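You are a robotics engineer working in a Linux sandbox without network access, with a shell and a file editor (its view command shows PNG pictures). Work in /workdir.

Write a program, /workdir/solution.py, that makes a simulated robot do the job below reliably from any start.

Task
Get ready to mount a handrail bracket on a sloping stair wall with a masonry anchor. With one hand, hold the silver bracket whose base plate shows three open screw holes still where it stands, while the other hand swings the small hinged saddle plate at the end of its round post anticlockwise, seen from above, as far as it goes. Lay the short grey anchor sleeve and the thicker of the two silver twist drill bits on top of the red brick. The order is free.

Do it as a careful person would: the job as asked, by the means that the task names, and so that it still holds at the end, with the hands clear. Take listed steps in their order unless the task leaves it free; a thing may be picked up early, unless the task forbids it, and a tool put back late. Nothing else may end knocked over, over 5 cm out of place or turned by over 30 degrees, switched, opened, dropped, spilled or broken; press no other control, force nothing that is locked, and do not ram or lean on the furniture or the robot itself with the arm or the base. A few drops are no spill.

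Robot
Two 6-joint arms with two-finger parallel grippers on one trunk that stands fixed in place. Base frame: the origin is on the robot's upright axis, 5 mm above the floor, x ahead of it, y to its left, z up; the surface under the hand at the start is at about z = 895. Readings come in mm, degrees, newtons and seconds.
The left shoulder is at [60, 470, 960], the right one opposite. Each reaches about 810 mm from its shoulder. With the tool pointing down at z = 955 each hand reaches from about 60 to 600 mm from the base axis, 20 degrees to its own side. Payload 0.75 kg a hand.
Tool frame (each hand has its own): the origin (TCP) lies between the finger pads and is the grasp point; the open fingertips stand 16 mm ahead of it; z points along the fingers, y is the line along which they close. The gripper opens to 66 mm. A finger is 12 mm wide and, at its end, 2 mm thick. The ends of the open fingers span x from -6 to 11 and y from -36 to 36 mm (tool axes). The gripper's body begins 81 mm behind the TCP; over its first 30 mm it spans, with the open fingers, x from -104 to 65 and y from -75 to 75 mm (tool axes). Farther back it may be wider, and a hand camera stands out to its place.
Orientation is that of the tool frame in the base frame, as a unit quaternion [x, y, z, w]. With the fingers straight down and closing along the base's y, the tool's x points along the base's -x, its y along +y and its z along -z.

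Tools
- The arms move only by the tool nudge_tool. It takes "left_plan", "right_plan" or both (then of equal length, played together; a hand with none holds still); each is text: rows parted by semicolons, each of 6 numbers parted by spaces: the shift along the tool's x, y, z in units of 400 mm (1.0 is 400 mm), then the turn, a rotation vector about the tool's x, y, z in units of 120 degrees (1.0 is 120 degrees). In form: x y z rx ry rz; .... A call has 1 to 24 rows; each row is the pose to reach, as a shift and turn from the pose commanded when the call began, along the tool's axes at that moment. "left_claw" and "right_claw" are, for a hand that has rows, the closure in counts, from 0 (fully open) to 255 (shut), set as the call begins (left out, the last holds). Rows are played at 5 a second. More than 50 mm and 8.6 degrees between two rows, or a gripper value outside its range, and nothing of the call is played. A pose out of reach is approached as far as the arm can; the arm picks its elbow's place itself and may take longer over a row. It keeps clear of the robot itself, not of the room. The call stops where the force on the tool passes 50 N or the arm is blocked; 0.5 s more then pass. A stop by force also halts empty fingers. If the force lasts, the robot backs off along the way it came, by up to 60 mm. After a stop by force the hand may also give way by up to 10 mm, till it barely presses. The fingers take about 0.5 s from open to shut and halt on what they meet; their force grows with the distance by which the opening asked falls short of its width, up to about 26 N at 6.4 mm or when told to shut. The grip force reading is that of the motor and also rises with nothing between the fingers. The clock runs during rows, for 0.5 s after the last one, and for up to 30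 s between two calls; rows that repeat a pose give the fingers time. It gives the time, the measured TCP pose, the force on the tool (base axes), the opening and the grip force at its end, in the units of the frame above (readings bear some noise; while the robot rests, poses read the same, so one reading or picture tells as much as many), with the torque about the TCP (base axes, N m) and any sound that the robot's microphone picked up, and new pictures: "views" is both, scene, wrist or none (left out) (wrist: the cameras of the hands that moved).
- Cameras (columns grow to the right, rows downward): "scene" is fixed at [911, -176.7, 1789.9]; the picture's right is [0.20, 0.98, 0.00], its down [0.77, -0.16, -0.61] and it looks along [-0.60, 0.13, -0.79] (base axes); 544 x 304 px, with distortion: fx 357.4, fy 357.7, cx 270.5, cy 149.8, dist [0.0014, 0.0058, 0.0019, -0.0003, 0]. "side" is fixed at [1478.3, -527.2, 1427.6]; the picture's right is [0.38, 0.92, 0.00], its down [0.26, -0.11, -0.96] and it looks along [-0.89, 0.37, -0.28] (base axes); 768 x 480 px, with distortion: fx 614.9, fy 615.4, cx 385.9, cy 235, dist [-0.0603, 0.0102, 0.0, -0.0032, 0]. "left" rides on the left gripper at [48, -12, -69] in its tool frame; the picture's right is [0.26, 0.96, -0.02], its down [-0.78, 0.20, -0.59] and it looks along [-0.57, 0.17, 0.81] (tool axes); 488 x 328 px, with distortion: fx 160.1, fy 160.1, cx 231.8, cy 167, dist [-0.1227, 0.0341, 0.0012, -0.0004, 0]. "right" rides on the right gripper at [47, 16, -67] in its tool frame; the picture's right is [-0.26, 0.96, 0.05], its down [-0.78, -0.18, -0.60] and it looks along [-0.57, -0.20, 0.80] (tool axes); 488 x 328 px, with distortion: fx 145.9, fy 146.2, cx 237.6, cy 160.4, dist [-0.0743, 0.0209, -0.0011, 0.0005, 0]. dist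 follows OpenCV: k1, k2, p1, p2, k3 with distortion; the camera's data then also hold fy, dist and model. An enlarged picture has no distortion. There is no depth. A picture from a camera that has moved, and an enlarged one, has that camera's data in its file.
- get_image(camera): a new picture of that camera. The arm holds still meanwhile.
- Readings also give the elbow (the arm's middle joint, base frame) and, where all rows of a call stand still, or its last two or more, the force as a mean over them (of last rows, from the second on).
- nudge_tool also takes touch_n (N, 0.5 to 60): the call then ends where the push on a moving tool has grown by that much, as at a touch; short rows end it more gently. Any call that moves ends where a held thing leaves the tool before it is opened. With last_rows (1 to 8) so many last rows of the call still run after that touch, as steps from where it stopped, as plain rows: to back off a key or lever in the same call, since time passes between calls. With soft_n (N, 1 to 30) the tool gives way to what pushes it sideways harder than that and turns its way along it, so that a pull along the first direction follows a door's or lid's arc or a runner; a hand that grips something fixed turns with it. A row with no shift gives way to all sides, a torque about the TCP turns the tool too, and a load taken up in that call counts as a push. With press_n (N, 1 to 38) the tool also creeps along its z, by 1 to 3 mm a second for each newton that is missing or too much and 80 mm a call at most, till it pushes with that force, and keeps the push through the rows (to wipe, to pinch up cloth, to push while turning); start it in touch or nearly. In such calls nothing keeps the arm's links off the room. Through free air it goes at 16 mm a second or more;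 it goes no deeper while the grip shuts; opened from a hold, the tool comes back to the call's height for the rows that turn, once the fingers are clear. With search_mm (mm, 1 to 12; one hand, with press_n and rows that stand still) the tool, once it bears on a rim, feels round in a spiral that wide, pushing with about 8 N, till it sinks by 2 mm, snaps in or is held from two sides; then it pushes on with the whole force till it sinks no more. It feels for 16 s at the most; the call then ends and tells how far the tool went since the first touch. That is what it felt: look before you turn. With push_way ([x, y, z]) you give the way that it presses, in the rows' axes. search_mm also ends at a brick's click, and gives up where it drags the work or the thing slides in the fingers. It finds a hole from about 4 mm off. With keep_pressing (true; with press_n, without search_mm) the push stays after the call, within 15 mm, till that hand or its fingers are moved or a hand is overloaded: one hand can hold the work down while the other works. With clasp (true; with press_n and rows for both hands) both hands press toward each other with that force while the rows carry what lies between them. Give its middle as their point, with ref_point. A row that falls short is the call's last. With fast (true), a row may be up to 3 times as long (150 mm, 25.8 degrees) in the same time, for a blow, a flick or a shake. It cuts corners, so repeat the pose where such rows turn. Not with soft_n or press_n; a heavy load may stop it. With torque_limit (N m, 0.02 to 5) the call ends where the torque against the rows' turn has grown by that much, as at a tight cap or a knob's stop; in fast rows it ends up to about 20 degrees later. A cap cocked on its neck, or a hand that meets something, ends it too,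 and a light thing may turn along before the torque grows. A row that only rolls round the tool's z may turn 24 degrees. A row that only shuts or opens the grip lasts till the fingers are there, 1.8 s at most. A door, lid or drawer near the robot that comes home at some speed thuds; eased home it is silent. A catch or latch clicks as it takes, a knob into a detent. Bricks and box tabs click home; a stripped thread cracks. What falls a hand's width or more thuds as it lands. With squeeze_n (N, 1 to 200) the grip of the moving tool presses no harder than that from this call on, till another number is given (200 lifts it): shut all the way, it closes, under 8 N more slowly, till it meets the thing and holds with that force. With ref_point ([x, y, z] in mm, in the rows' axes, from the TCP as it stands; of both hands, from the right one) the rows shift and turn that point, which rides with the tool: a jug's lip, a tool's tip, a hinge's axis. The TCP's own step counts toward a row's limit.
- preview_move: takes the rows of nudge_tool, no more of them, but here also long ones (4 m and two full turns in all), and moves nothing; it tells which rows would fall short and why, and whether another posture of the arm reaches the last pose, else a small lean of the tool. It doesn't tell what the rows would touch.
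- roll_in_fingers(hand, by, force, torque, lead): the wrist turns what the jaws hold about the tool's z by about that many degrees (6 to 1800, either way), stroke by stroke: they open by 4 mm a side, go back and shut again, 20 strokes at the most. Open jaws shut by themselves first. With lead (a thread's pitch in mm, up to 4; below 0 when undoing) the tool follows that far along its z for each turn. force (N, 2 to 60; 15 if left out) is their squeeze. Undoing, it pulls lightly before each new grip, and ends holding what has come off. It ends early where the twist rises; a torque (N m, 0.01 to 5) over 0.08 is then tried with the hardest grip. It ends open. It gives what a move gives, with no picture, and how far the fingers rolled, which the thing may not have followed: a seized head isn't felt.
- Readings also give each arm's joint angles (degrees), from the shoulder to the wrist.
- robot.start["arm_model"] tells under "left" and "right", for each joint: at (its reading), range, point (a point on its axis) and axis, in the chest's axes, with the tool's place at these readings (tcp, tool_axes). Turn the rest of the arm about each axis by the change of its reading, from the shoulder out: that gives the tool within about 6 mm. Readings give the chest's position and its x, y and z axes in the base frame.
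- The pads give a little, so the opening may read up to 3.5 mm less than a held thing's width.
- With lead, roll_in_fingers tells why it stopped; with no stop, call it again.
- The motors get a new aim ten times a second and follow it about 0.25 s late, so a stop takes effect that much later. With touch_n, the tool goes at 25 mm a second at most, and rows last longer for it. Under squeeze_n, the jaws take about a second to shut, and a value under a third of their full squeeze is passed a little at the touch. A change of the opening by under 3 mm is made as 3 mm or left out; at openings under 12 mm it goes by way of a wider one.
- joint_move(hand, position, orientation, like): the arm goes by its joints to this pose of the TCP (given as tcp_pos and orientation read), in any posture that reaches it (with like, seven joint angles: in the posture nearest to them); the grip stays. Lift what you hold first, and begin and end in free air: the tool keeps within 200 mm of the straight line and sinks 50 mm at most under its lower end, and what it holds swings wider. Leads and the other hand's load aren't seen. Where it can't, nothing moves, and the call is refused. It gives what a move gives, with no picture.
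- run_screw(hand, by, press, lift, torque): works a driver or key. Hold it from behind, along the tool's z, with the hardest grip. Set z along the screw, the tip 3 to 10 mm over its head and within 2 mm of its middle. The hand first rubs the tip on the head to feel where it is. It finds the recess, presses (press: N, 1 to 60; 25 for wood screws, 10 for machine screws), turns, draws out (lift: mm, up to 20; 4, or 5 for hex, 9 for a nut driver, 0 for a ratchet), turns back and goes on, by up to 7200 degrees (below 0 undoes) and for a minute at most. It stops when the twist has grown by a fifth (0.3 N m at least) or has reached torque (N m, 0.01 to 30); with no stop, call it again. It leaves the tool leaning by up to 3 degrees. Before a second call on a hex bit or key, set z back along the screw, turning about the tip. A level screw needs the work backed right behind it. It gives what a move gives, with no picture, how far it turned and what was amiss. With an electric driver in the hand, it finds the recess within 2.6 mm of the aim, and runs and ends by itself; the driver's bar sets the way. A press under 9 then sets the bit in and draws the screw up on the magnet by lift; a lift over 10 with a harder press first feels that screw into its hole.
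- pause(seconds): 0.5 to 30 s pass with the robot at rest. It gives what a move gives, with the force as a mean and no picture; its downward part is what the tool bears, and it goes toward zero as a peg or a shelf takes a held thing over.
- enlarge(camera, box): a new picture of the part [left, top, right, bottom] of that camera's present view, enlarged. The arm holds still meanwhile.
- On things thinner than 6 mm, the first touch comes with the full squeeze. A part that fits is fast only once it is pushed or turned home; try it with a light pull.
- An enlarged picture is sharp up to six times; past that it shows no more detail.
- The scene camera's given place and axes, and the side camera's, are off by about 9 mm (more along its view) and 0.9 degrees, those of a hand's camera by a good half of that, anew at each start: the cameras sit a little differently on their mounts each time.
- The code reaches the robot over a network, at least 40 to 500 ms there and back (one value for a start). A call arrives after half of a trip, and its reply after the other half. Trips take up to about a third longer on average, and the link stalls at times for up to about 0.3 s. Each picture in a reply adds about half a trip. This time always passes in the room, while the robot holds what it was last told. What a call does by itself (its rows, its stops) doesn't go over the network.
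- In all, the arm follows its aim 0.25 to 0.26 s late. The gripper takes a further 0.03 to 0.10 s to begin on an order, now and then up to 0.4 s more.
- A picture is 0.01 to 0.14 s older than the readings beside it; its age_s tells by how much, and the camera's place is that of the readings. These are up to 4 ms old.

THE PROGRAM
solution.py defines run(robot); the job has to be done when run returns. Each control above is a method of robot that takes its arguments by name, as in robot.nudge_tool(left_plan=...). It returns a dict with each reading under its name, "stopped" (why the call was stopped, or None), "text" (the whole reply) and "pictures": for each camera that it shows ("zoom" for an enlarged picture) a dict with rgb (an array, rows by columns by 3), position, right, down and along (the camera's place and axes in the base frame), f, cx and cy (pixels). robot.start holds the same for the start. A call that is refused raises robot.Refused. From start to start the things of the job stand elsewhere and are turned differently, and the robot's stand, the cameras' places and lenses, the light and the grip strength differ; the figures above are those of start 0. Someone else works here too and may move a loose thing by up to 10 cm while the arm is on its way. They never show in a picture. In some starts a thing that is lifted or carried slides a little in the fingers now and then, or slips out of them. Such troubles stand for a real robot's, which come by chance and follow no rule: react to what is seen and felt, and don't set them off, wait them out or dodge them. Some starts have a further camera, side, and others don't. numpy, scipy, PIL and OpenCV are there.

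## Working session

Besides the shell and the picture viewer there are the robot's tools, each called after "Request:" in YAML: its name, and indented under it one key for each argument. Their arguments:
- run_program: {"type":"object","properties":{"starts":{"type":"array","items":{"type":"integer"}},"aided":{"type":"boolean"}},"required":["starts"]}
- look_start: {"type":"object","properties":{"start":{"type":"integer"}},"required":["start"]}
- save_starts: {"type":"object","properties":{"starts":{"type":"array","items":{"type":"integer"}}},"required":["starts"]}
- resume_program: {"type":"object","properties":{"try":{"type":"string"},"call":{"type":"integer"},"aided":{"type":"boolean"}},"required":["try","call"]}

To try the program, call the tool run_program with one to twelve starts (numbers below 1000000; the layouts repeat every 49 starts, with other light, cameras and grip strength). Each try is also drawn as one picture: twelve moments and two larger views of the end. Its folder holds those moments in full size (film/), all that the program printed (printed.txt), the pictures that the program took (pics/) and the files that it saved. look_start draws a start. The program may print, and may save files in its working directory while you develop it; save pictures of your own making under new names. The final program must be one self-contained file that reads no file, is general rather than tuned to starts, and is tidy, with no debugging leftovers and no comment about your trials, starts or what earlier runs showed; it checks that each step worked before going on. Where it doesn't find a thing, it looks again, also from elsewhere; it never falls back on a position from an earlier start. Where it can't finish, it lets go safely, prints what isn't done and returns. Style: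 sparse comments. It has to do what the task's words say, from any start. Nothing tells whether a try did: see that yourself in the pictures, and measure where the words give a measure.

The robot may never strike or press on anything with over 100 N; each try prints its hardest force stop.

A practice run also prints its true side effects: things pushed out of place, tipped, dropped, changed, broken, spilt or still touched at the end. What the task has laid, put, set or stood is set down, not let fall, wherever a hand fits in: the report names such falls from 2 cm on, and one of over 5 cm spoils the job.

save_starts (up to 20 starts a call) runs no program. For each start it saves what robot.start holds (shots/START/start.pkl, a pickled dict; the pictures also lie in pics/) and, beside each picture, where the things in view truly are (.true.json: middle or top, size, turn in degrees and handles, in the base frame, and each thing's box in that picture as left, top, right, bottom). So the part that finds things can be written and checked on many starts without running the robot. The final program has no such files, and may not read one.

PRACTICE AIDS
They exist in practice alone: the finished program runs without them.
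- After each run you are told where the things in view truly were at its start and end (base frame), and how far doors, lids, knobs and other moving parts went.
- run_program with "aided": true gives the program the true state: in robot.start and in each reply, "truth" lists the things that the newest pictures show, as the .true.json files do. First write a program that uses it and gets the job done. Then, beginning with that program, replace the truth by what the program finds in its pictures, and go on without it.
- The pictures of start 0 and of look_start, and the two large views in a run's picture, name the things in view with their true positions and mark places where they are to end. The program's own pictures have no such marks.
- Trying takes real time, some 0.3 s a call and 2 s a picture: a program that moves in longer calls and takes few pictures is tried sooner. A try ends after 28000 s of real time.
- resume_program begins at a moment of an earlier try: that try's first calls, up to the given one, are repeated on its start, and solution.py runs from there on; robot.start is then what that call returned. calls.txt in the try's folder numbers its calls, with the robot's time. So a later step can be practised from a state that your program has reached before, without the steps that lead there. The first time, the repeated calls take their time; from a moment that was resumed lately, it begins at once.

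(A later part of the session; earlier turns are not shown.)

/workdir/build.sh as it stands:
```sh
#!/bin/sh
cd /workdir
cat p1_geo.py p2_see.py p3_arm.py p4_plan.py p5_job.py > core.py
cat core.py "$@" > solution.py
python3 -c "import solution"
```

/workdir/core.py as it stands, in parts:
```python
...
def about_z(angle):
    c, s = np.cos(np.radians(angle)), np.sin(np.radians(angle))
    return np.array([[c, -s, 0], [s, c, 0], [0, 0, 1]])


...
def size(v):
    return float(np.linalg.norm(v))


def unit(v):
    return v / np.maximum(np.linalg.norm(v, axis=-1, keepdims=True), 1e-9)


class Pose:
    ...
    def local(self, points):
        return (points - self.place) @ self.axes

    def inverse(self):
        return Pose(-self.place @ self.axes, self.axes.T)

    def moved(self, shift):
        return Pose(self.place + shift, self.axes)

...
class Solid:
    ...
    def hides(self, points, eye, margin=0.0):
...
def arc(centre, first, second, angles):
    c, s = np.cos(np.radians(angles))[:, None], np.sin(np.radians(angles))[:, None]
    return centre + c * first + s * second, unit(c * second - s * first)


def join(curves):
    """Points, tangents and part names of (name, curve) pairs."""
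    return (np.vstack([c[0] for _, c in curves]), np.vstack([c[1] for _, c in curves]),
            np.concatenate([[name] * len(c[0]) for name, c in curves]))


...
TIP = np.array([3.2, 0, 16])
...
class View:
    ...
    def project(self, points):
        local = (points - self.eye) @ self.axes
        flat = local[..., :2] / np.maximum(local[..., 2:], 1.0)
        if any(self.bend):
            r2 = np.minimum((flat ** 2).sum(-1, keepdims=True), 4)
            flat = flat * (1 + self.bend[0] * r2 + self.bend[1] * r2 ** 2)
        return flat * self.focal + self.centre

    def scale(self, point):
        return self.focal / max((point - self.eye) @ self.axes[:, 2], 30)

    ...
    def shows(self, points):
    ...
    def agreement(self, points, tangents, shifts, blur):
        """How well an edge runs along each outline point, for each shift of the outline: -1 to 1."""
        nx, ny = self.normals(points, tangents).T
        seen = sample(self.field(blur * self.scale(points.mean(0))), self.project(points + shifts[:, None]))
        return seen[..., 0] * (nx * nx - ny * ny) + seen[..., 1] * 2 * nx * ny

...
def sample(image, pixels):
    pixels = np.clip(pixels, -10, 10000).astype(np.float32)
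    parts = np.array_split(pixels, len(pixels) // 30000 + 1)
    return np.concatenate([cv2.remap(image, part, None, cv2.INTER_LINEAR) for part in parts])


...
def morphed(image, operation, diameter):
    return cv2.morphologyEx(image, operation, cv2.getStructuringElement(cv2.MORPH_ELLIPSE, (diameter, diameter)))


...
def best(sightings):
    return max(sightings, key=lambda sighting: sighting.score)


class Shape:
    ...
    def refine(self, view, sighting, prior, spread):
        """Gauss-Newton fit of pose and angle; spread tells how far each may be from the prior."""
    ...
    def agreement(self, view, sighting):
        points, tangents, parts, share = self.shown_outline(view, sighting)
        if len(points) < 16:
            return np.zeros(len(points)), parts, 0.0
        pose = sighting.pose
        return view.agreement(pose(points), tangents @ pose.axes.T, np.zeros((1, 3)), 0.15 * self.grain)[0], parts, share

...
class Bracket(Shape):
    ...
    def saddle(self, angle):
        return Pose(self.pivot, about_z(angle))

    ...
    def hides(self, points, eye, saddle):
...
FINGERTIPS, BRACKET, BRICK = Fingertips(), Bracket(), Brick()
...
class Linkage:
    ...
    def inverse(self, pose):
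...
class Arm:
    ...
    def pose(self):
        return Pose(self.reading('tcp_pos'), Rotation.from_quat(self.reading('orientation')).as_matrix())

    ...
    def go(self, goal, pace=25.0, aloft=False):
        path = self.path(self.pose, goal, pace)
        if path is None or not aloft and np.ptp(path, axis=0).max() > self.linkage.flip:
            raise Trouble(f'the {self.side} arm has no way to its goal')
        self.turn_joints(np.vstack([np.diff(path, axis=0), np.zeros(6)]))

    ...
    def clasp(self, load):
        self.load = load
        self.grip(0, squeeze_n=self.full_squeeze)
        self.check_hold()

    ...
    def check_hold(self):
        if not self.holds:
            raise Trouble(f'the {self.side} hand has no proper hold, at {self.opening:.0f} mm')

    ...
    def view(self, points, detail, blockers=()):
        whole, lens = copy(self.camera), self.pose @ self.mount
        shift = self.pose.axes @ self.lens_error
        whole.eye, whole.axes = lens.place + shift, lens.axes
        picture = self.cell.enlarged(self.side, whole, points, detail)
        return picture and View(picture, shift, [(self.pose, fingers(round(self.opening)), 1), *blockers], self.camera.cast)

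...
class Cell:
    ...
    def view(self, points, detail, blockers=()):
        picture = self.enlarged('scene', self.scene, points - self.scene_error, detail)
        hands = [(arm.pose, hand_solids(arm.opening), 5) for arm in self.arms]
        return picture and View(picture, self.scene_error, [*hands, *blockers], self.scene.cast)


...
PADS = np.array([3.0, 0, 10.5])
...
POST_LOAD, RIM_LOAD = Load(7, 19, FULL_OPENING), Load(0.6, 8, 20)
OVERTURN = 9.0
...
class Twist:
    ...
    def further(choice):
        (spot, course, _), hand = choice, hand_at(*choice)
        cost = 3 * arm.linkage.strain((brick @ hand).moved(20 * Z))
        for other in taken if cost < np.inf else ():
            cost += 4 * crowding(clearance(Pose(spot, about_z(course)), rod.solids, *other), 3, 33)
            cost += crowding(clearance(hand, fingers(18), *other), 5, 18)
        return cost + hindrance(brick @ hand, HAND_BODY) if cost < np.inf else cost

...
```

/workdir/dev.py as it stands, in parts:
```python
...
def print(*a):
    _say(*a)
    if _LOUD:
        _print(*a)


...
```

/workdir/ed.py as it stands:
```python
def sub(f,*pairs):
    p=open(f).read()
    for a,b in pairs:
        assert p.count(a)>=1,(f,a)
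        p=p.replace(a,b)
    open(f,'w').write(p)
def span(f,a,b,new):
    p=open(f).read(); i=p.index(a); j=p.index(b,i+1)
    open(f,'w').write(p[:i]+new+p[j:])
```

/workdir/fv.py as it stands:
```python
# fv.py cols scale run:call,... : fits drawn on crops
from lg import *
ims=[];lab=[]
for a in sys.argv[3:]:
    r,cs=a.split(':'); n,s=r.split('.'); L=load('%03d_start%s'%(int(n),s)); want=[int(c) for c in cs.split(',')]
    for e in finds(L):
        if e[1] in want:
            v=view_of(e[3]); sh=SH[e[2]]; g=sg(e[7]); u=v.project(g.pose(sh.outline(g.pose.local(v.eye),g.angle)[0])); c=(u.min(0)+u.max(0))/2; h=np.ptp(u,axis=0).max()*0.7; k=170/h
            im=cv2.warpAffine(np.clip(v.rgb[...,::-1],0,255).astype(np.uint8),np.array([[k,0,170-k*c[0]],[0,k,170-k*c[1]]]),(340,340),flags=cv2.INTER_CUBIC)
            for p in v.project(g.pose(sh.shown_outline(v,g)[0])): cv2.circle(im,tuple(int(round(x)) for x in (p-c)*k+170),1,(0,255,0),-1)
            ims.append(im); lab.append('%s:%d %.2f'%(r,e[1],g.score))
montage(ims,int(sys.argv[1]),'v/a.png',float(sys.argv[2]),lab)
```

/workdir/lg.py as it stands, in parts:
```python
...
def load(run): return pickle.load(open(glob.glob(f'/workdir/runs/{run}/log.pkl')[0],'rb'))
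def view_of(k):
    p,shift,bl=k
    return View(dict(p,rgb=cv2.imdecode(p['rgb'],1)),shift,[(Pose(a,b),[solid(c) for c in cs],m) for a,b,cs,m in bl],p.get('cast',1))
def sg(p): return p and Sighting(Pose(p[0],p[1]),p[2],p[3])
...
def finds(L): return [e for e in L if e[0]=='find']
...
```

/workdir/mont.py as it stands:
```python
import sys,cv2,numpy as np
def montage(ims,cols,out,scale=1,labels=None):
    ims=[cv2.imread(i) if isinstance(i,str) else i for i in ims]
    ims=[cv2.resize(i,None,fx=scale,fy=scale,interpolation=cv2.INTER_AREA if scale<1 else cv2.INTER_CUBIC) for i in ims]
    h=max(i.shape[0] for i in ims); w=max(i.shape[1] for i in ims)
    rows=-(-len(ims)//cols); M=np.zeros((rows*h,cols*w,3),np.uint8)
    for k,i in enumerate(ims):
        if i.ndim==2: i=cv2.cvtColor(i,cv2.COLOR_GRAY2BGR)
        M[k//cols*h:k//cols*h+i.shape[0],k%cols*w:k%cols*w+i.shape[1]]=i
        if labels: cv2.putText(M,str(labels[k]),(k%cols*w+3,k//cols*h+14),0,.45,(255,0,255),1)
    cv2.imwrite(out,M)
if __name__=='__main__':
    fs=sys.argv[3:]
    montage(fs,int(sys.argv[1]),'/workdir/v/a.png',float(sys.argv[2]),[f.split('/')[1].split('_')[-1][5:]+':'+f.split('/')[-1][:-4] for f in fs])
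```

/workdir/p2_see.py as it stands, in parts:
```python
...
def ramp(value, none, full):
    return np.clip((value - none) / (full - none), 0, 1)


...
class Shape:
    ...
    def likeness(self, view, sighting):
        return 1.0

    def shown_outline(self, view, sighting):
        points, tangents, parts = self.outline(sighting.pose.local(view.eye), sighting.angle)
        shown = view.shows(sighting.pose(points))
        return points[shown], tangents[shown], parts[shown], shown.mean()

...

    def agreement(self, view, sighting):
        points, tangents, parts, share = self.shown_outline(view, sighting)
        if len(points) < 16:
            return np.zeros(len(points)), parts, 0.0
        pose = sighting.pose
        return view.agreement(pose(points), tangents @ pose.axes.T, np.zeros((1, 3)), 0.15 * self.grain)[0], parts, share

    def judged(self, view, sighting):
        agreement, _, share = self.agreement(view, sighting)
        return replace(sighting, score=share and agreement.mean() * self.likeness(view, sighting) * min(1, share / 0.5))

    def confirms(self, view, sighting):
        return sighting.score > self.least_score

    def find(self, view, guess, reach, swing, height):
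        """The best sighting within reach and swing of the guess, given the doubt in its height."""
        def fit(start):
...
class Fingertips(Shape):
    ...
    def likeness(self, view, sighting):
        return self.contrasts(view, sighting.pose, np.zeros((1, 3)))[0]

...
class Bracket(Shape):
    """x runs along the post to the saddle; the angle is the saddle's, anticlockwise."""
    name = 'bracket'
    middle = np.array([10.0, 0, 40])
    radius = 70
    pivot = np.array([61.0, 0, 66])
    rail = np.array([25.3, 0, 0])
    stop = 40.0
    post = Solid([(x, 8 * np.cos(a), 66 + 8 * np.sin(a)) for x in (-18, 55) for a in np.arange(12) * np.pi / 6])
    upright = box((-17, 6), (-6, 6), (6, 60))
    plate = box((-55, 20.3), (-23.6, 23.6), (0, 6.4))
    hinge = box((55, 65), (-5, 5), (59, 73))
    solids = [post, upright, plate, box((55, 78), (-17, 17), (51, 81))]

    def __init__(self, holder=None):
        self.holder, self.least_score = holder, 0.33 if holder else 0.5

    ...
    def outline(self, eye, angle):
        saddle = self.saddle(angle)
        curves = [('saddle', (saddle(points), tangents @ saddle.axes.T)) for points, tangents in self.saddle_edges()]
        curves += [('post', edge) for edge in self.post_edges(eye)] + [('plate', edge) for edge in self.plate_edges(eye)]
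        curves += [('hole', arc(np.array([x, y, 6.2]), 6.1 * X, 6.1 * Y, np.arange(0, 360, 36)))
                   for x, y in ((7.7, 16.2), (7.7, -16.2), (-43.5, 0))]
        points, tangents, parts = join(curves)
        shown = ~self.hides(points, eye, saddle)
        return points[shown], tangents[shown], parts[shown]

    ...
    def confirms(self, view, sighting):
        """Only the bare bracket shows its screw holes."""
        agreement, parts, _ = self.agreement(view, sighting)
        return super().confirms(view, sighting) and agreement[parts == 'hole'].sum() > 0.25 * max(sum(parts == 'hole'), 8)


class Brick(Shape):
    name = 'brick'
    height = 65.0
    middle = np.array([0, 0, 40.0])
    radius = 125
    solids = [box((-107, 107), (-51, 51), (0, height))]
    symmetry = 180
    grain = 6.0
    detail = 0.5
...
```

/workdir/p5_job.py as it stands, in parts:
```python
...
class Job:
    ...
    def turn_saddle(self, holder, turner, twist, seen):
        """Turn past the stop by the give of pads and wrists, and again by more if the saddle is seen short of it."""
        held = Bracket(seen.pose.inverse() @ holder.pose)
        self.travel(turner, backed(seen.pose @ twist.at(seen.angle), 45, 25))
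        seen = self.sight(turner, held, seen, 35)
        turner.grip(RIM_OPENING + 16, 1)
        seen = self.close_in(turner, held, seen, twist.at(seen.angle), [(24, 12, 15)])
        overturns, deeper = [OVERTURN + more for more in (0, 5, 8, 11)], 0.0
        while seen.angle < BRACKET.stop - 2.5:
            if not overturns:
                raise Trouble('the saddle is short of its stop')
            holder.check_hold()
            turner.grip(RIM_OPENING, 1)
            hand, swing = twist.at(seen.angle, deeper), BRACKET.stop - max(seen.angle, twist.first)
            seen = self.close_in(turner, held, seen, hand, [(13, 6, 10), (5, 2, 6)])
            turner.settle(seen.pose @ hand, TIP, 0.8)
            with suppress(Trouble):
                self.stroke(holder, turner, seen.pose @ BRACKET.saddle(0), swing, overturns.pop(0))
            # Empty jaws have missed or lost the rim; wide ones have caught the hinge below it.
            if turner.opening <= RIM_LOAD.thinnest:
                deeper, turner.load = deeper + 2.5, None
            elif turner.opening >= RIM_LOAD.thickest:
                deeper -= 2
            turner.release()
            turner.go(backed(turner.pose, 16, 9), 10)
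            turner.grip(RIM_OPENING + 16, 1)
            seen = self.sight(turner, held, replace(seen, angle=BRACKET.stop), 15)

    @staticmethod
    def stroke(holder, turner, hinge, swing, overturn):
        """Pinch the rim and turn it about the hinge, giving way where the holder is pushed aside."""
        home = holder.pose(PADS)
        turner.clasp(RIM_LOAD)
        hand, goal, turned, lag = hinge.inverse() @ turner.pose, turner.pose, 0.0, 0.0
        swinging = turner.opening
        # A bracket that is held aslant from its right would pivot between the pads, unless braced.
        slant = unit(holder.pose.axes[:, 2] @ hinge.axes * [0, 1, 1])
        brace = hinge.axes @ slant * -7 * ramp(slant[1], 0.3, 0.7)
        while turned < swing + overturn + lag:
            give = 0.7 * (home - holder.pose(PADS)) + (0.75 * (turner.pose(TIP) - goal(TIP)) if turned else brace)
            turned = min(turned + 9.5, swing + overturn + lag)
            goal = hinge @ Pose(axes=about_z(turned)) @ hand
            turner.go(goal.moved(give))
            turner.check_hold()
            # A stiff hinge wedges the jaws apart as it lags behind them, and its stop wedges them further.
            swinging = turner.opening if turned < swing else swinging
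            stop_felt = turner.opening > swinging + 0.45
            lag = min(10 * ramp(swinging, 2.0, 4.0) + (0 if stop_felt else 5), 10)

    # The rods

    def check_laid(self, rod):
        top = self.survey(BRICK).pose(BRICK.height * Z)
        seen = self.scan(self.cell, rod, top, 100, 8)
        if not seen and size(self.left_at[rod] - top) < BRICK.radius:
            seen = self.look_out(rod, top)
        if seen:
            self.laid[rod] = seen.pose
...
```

```bash
cd /workdir && python3 fv.py 4 0.9 50.251:9,17,26,55; cat lg.py | head -30
```

```text
import pickle,sys,glob
from core import *
from mont import montage
SH={s.name:s for s in(BRACKET,BRICK,SLEEVE,BIT)}
_S={}
def solid(c):
    k=c.tobytes()
    if k not in _S: _S[k]=Solid(c)
    return _S[k]
def load(run): return pickle.load(open(glob.glob(f'/workdir/runs/{run}/log.pkl')[0],'rb'))
def view_of(k):
    p,shift,bl=k
    return View(dict(p,rgb=cv2.imdecode(p['rgb'],1)),shift,[(Pose(a,b),[solid(c) for c in cs],m) for a,b,cs,m in bl],p.get('cast',1))
def sg(p): return p and Sighting(Pose(p[0],p[1]),p[2],p[3])
def draw(view,shape,s,im=None,col=(0,255,0)):
    if im is None: im=np.ascontiguousarray(view.rgb[...,::-1]).astype(np.uint8)
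    pts=s.pose(shape.shown_outline(view,s)[0]) if shape.bulky else shape.probes(view,s.pose,np.linspace(-1,1,12),[-1,1]).reshape(-1,3)
    for u in view.project(pts): cv2.circle(im,tuple(int(round(v)) for v in u),1,col,-1)
    return im
def finds(L): return [e for e in L if e[0]=='find']
if __name__=='__main__':
    L=load(sys.argv[1]); want=[int(a) for a in sys.argv[4:]]; ims=[];lab=[]
    for e in finds(L):
        if e[1] in want or not want:
            ims.append(draw(view_of(e[3]),SH[e[2]],sg(e[7]))); lab.append('%d %.2f'%(e[1],e[7][3]))
    montage(ims,int(sys.argv[2]),'v/a.png',float(sys.argv[3]),lab)
```

View /workdir/v/a.png

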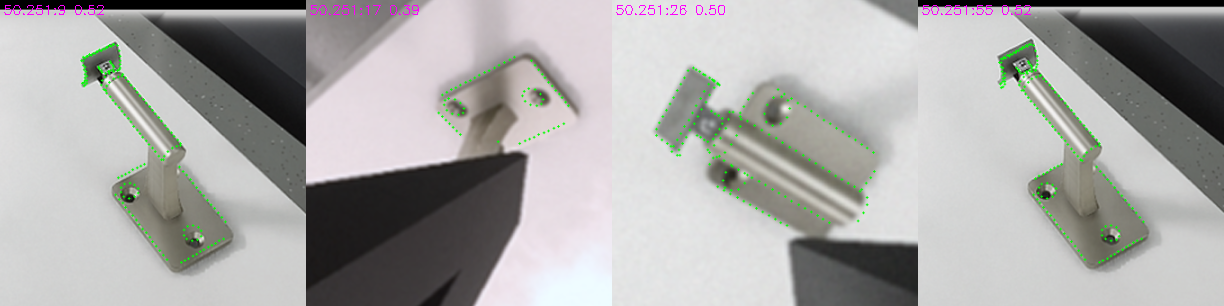

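```bash
cd /workdir && cat > t50.py <<'E'
from lg import *
from multiprocessing import Pool
def holes(v,s):
    a,p,_=BRACKET.agreement(v,s); return a[p=='hole'].sum()/max(sum(p=='hole'),8)
def one(d):
    try: L=load(d)
    except Exception: return []
    R=[]
    for e in finds(L):
        if e[2]=='bracket' and len(e[5])>1 and e[5][1]==180 and e[8]:
            v=view_of(e[3]); s=sg(e[7]); t=sg(e[8])
            if s.score<.25: continue
            ok=size(s.pose.place-t.pose.place)<55 and s.pose.axes[:,0]@t.pose.axes[:,0]>.95
            g=s.pose(BRACKET.middle)-v.eye
            st=[replace(s,pose=s.pose.moved(k*g)) for k in (-.05,-.025,0,.025,.05)]
            f=best([s]+[BRACKET.refine(v,x,x,np.array([30,30,30,3,3,10,30])) for x in st])
            R.append((ok,v.eye[2]>1600,d[1:3]+'.'+d[9:]+':%d'%e[1],s.score,holes(v,s),f.score,holes(v,f),size(s.pose.place-t.pose.place)))
    return R
if __name__=='__main__':
    D=[d.split('/')[1] for d in sorted(glob.glob('runs/0[2-5]*/log.pkl'))]
    R=sum(Pool(2).map(one,D),[]); pickle.dump(R,open('t50.pkl','wb'))
    for ok in (1,0):
        Q=[r for r in R if r[0]==ok]; A=np.array([r[3:7] for r in Q]); print('true' if ok else 'false',len(Q),np.percentile(A,[0,5,50] if ok else [50,95,100],axis=0).round(2).tolist())
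        print(' | '.join('%s%s %.2f/%.2f>%.2f/%.2f d%.0f'%('hs'[int(r[1])],*r[2:]) for r in sorted(Q,key=lambda r:(r[3]+r[4] if ok else -r[5]-r[6]))[:7]))
E
./build.sh; time python3 t50.py
```

```text
true 214 [[0.39, -0.03, 0.5, 0.05], [0.53, 0.28, 0.59, 0.35], [0.62, 0.51, 0.67, 0.52]]
s50.251:9 0.52/-0.03>0.76/0.55 d35 | h50.255:7 0.56/0.15>0.59/0.15 d15 | s24.66:9 0.58/0.13>0.67/0.61 d15 | h50.251:17 0.39/0.32>0.50/0.77 d26 | s25.66:9 0.58/0.14>0.67/0.61 d15 | s31.66:9 0.58/0.15>0.67/0.61 d15 | s50.253:9 0.45/0.31>0.50/0.31 d12
false 23 [[0.31, 0.11, 0.35, 0.1], [0.54, 0.34, 0.59, 0.23], [0.54, 0.35, 0.61, 0.24]]
s31.66:13 0.53/0.16>0.61/0.10 d732 | s25.66:13 0.54/0.12>0.59/0.11 d729 | s24.66:13 0.54/0.11>0.59/0.11 d729 | s50.253:13 0.53/0.11>0.59/0.11 d760 | s50.256:13 0.52/0.02>0.60/0.04 d767 | s50.251:13 0.39/0.14>0.43/0.15 d608 | s25.66:15 0.26/0.35>0.30/0.24 d367
real	0m17.285s
user	0m31.232s
sys	0m1.191s
```

```bash
cd /workdir && python3 - <<'E'
import pickle
R=pickle.load(open('t50.pkl','rb'))
for r in R:
    old=r[3]>.5 and r[4]>.25; new=r[5]>.5 and r[6]>.25
    if r[0] and not(old and new) and r[2][:2] not in('25','31'): print('hs'[int(r[1])],'%s %.2f/%.2f>%.2f/%.2f d%.0f'%r[2:],old,new)
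print(sum(1 for r in R if r[0] and not r[1]))
E
python3 fv.py 4 0.9 50.255:7 50.253:9,13 50.256:9
```

```text
s 24.66:9 0.58/0.13>0.67/0.61 d15 False True
s 43.182:77 0.60/0.25>0.61/0.20 d19 False False
s 44.281:94 0.61/0.17>0.63/0.05 d29 False False
s 50.251:9 0.52/-0.03>0.76/0.55 d35 False True
h 50.251:17 0.39/0.32>0.50/0.77 d26 False True
h 50.251:26 0.50/0.35>0.54/0.36 d24 False True
s 50.251:118 0.60/0.22>0.73/0.47 d31 False True
s 50.253:9 0.45/0.31>0.50/0.31 d12 False False
s 50.253:71 0.62/0.20>0.65/0.29 d12 False True
h 50.255:7 0.56/0.15>0.59/0.15 d15 False False
s 50.256:9 0.56/0.21>0.64/0.27 d31 False True
77
```

View /workdir/v/a.png

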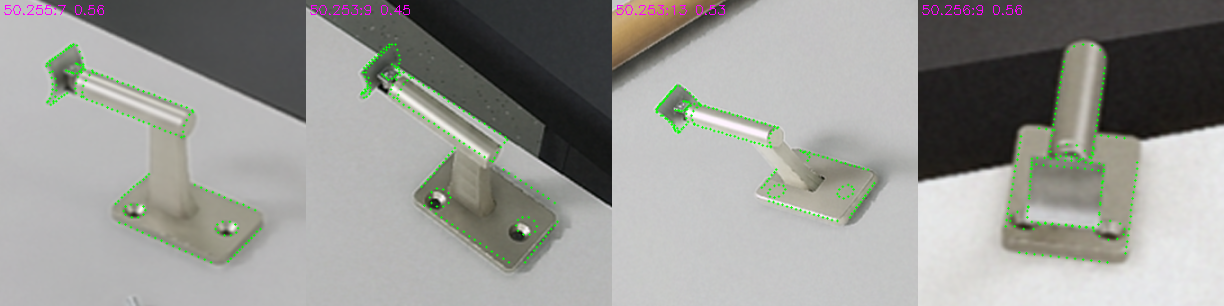

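```bash
cd /workdir && cat > t51.py <<'E'
from lg import *
from multiprocessing import Pool
def dark(v,s):
    eye=s.pose.local(v.eye); n=int(10*v.scale(s.pose.place))|1
    pits=morphed(np.log(v.grey+20),cv2.MORPH_BLACKHAT,n); D=[]
    for x,y in ((7.7,16.2),(7.7,-16.2),(-43.5,0)):
        disc=np.array([(x+a,y+b,4.5) for a,b in product(np.arange(-3,3.1,.75),repeat=2)])
        sh=~BRACKET.hides(disc,eye,BRACKET.saddle(s.angle))&v.shows(s.pose(disc))
        if sh.mean()>.3: D.append(sample(pits,v.project(s.pose(disc[sh]))[None]).max())
    return D
def one(d):
    try: L=load(d)
    except Exception: return []
    R=[]
    for e in finds(L):
        if e[2]=='bracket' and len(e[5])>1 and e[5][1]==180 and e[8]:
            v=view_of(e[3]); s=sg(e[7]); t=sg(e[8])
            if s.score<.25: continue
            ok=size(s.pose.place-t.pose.place)<55 and s.pose.axes[:,0]@t.pose.axes[:,0]>.95
            g=s.pose(BRACKET.middle)-v.eye
            st=[replace(s,pose=s.pose.moved(k*g)) for k in (-.05,-.025,0,.025,.05)]
            f=best([s]+[BRACKET.refine(v,x,x,np.array([30,30,30,3,3,10,30])) for x in st]); D=dark(v,f)
            R.append((ok,d[1:3]+'.'+d[9:]+':%d'%e[1],f.score,min(D+[9])%9,max(D+[0])))
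    return R
if __name__=='__main__':
    D=[d.split('/')[1] for d in sorted(glob.glob('runs/0[1-5]*/log.pkl'))]
    R=sum(Pool(2).map(one,D),[]); pickle.dump(R,open('t51.pkl','wb'))
    for ok in (1,0):
        Q=[r for r in R if r[0]==ok]; A=np.array([r[2:] for r in Q]); print('true' if ok else 'false',len(Q),np.percentile(A,[0,2,50] if ok else [50,95,100],axis=0).round(2).tolist())
        print(' | '.join('%s %.2f %.2f..%.2f'%r[1:] for r in sorted(Q,key=lambda r:(r[3] if ok else -r[2]))[:9]))
E
python3 t51.py
```

```text
true 287 [[0.5, 0.01, 0.16], [0.54, 0.19, 0.43], [0.67, 0.53, 0.81]]
50.253:71 0.65 0.01..1.28 | 50.253:9 0.50 0.08..1.05 | 24.83:226 0.69 0.14..0.55 | 50.256:27 0.66 0.14..0.16 | 18.30:9 0.65 0.14..0.64 | 35.109:9 0.54 0.17..0.56 | 33.83:94 0.64 0.19..0.54 | 43.182:77 0.61 0.21..0.40 | 48.212:9 0.70 0.21..0.50
false 94 [[0.38, 0.01, 0.03], [0.61, 0.98, 1.17], [0.65, 1.04, 1.25]]
16.36:81 0.65 0.01..0.01 | 16.36:41 0.65 0.00..0.02 | 11.6:272 0.61 0.68..0.92 | 31.66:13 0.61 0.02..0.03 | 12.6:94 0.61 0.95..1.24 | 13.6:72 0.61 1.04..1.11 | 50.256:13 0.60 0.01..0.01 | 25.66:13 0.59 0.02..0.03 | 24.66:13 0.59 0.02..0.03
```

```bash
cd /workdir && cat > /tmp/e.py <<'E'
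from ed import *
span('p2_see.py','''        """Only the bare bracket shows its screw holes."""''','class Brick(Shape)','''        """Fit it again with its distance left free; only the bare bracket is dark where the screw holes are."""
        gaze = sighting.pose(self.middle) - view.eye
        starts = [replace(sighting, pose=sighting.pose.moved(share * gaze)) for share in np.linspace(-0.05, 0.05, 5)]
        seen = best([sighting] + [self.refine(view, one, one, np.array([30, 30, 30, 3, 3, 10, 30])) for one in starts])
        pose, depths = seen.pose, []
        pits = morphed(np.log(view.grey + 20), cv2.MORPH_BLACKHAT, 2 * int(5 * view.scale(pose.place)) + 1)
        for core in self.holes[:, None] + list(product(np.linspace(-3, 3, 9), np.linspace(-3, 3, 9), [-1.7])):
            shown = view.shows(pose(core)) & ~self.hides(core, pose.local(view.eye), self.saddle(seen.angle))
            if shown.mean() > 0.3:
                depths.append(sample(pits, view.project(pose(core[shown]))[None]).max())
        return super().confirms(view, seen) and sum(depths) > 0.12 * len(depths)


''')
sub('p2_see.py',('''        curves += [('hole', arc(np.array([x, y, 6.2]), 6.1 * X, 6.1 * Y, np.arange(0, 360, 36)))
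                   for x, y in ((7.7, 16.2), (7.7, -16.2), (-43.5, 0))]
''','''        curves += [('hole', arc(hole, 6.1 * X, 6.1 * Y, np.arange(0, 360, 36))) for hole in self.holes]
'''),
('''    stop = 40.0
''','''    holes = np.array([(7.7, 16.2, 6.2), (7.7, -16.2, 6.2), (-43.5, 0, 6.2)])
    stop = 40.0
'''))
span('p2_see.py','    def agreement(self, view, sighting):','    def confirms(self, view, sighting):','''    def judged(self, view, sighting):
        points, tangents, _, share = self.shown_outline(view, sighting)
        if len(points) < 16:
            return replace(sighting, score=0.0)
        pose = sighting.pose
        agreement = view.agreement(pose(points), tangents @ pose.axes.T, np.zeros((1, 3)), 0.15 * self.grain).mean()
        return replace(sighting, score=agreement * self.likeness(view, sighting) * min(1, share / 0.5))

''')
sub('p5_job.py',
('overturns, deeper = [OVERTURN + more for more in (0, 5, 8, 11)], 0.0','extras, deeper = [4, 10, 14, 18], 0.0'),
('if not overturns:','if not extras:'),('overturns.pop(0)','extras.pop(0)'))
span('p5_job.py',"    def stroke(holder","    # The rods",'''    def stroke(holder, turner, hinge, swing, extra):
        """Pinch the rim and turn it about the hinge, giving way where the holder is pushed aside."""
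        home = holder.pose(PADS)
        turner.clasp(RIM_LOAD)
        hand, goal, swinging = hinge.inverse() @ turner.pose, turner.pose, turner.opening
        # A bracket that is held aslant from its right would pivot between the pads, unless braced.
        slant = unit(holder.pose.axes[:, 2] @ hinge.axes * [0, 1, 1])
        brace = hinge.axes @ slant * -7 * ramp(slant[1], 0.3, 0.7)
        turned, end = 0.0, swing + OVERTURN
        while turned < end - 0.5:
            give = 0.7 * (home - holder.pose(PADS)) + (0.75 * (turner.pose(TIP) - goal(TIP)) if turned else brace)
            turned = min(turned + 9.5, end)
            goal = hinge @ Pose(axes=about_z(turned)) @ hand
            turner.go(goal.moved(give))
            turner.check_hold()
            # A stiff hinge wedges the jaws apart as it lags behind them, and its stop wedges them further.
            swinging = turner.opening if turned < max(swing, 10) else swinging
            end = swing + OVERTURN + 10 * ramp(swinging, 2, 4) + extra * ramp(turner.opening - swinging, 0.8, 0.3)

''')
E
PYTHONPATH=. python3 /tmp/e.py; ./build.sh; cat > t52.py <<'E'
from lg import *
from multiprocessing import Pool
def one(d):
    try: L=load(d)
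    except Exception: return []
    R=[]
    for e in finds(L):
        if e[2]=='bracket' and len(e[5])>1 and e[5][1]==180 and e[8]:
            s=sg(e[7]); t=sg(e[8]); dd=size(s.pose.place-t.pose.place)
            R.append((bool(dd<55 and s.pose.axes[:,0]@t.pose.axes[:,0]>.95),bool(BRACKET.confirms(view_of(e[3]),s)),d[1:3]+'.'+d[9:]+':%d s%.2f d%.0f'%(e[1],s.score,dd)))
    return R
if __name__=='__main__':
    R=sum(Pool(2).map(one,[d.split('/')[1] for d in sorted(glob.glob('runs/0[1-5]*/log.pkl'))]),[])
    print(len(R),[r for r in R if r[0]!=r[1]])
E
python3 t52.py | cut -c1-900; ./build.sh dev.py
```

```text
388 [(False, True, '10.6:13 s0.44 d67'), (False, True, '10.6:151 s0.48 d60'), (False, True, '11.6:13 s0.44 d67'), (False, True, '11.6:81 s0.50 d65'), (False, True, '11.6:199 s0.49 d63'), (False, True, '11.6:272 s0.51 d63'), (False, True, '12.6:13 s0.47 d65'), (False, True, '12.6:94 s0.45 d71'), (False, True, '13.6:13 s0.44 d67'), (False, True, '13.6:72 s0.44 d72'), (True, False, '50.253:9 s0.45 d12')]
```

```bash
cd /workdir && ls && cat build.sh && wc -l p*.py dev.py && ./build.sh dev.py && python3 -c "import ast;ast.parse(open('solution.py').read());print('ok')"
```

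```text
R.pkl
an.sh
an1.py
an2.py
bm.py
build.sh
cl.py
core.py
cv.py
dev.py
dev_truth.py
ds.py
dv.sh
ed.py
ev_a.pkl
ev_b.pkl
ev_c.pkl
feats.pkl
fing.py
fv.py
good_036.py
good_045.py
hp.py
inject.py
inject2.py
jl.py
jq.py
jt.py
jw.py
kin.py
lg.py
mont.py
mv.py
on.py
only_rods.py
only_saddle.py
p1_geo.py
p2_old.txt
p2_see.py
p3_arm.py
p3_v20.txt
p4_edge.txt
p4_plan.py
p4_push.txt
p4_v24.txt
p4_v30.txt
p4_v31.txt
p4_v36.txt
p4_v45.txt
p5_job.py
p5_push.txt
p5_v20.txt
p5_v24.txt
p5_v30.txt
p5_v45.txt
pics
pk.py
pl_a.pkl
pl_b.pkl
pl_c.pkl
rel.py
rl.py
rr.py
rs.py
runs
sa.py
shape.pkl
shape.py
shots
sj.py
solution.py
st.py
start0
t1.py
t10.py
t11.py
t12.py
t13.py
t14.py
t15.py
t16.py
t17.py
t18.pkl
t18.py
t19.py
t2.py
t20.py
t21.py
t22.py
t23.py
t24.py
t25.py
t26.py
t27.py
t28.py
t29.py
t3.py
t30.py
t31.py
t32.py
t33.py
t34.py
t35.py
t36.py
t37.py
t38.py
t39.py
t4.py
t40.py
t41.py
t42.py
t43.py
t44.py
t45.py
t46.py
t47.py
t48.py
t49.py
t5.py
t50.pkl
t50.py
t51.pkl
t51.py
t52.py
t6.py
t7.py
t8.py
t9.py
tb.py
tl.py
tq.py
tr.py
trace.py
un.py
v
x_depth.py
x_hand.py
x_lean.py
#!/bin/sh
cd /workdir
cat p1_geo.py p2_see.py p3_arm.py p4_plan.py p5_job.py > core.py
cat core.py "$@" > solution.py
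python3 -c "import solution"
  166 p1_geo.py
  572 p2_see.py
  321 p3_arm.py
  181 p4_plan.py
  378 p5_job.py
    9 pk.py
  104 dev.py
 1731 total
ok
```

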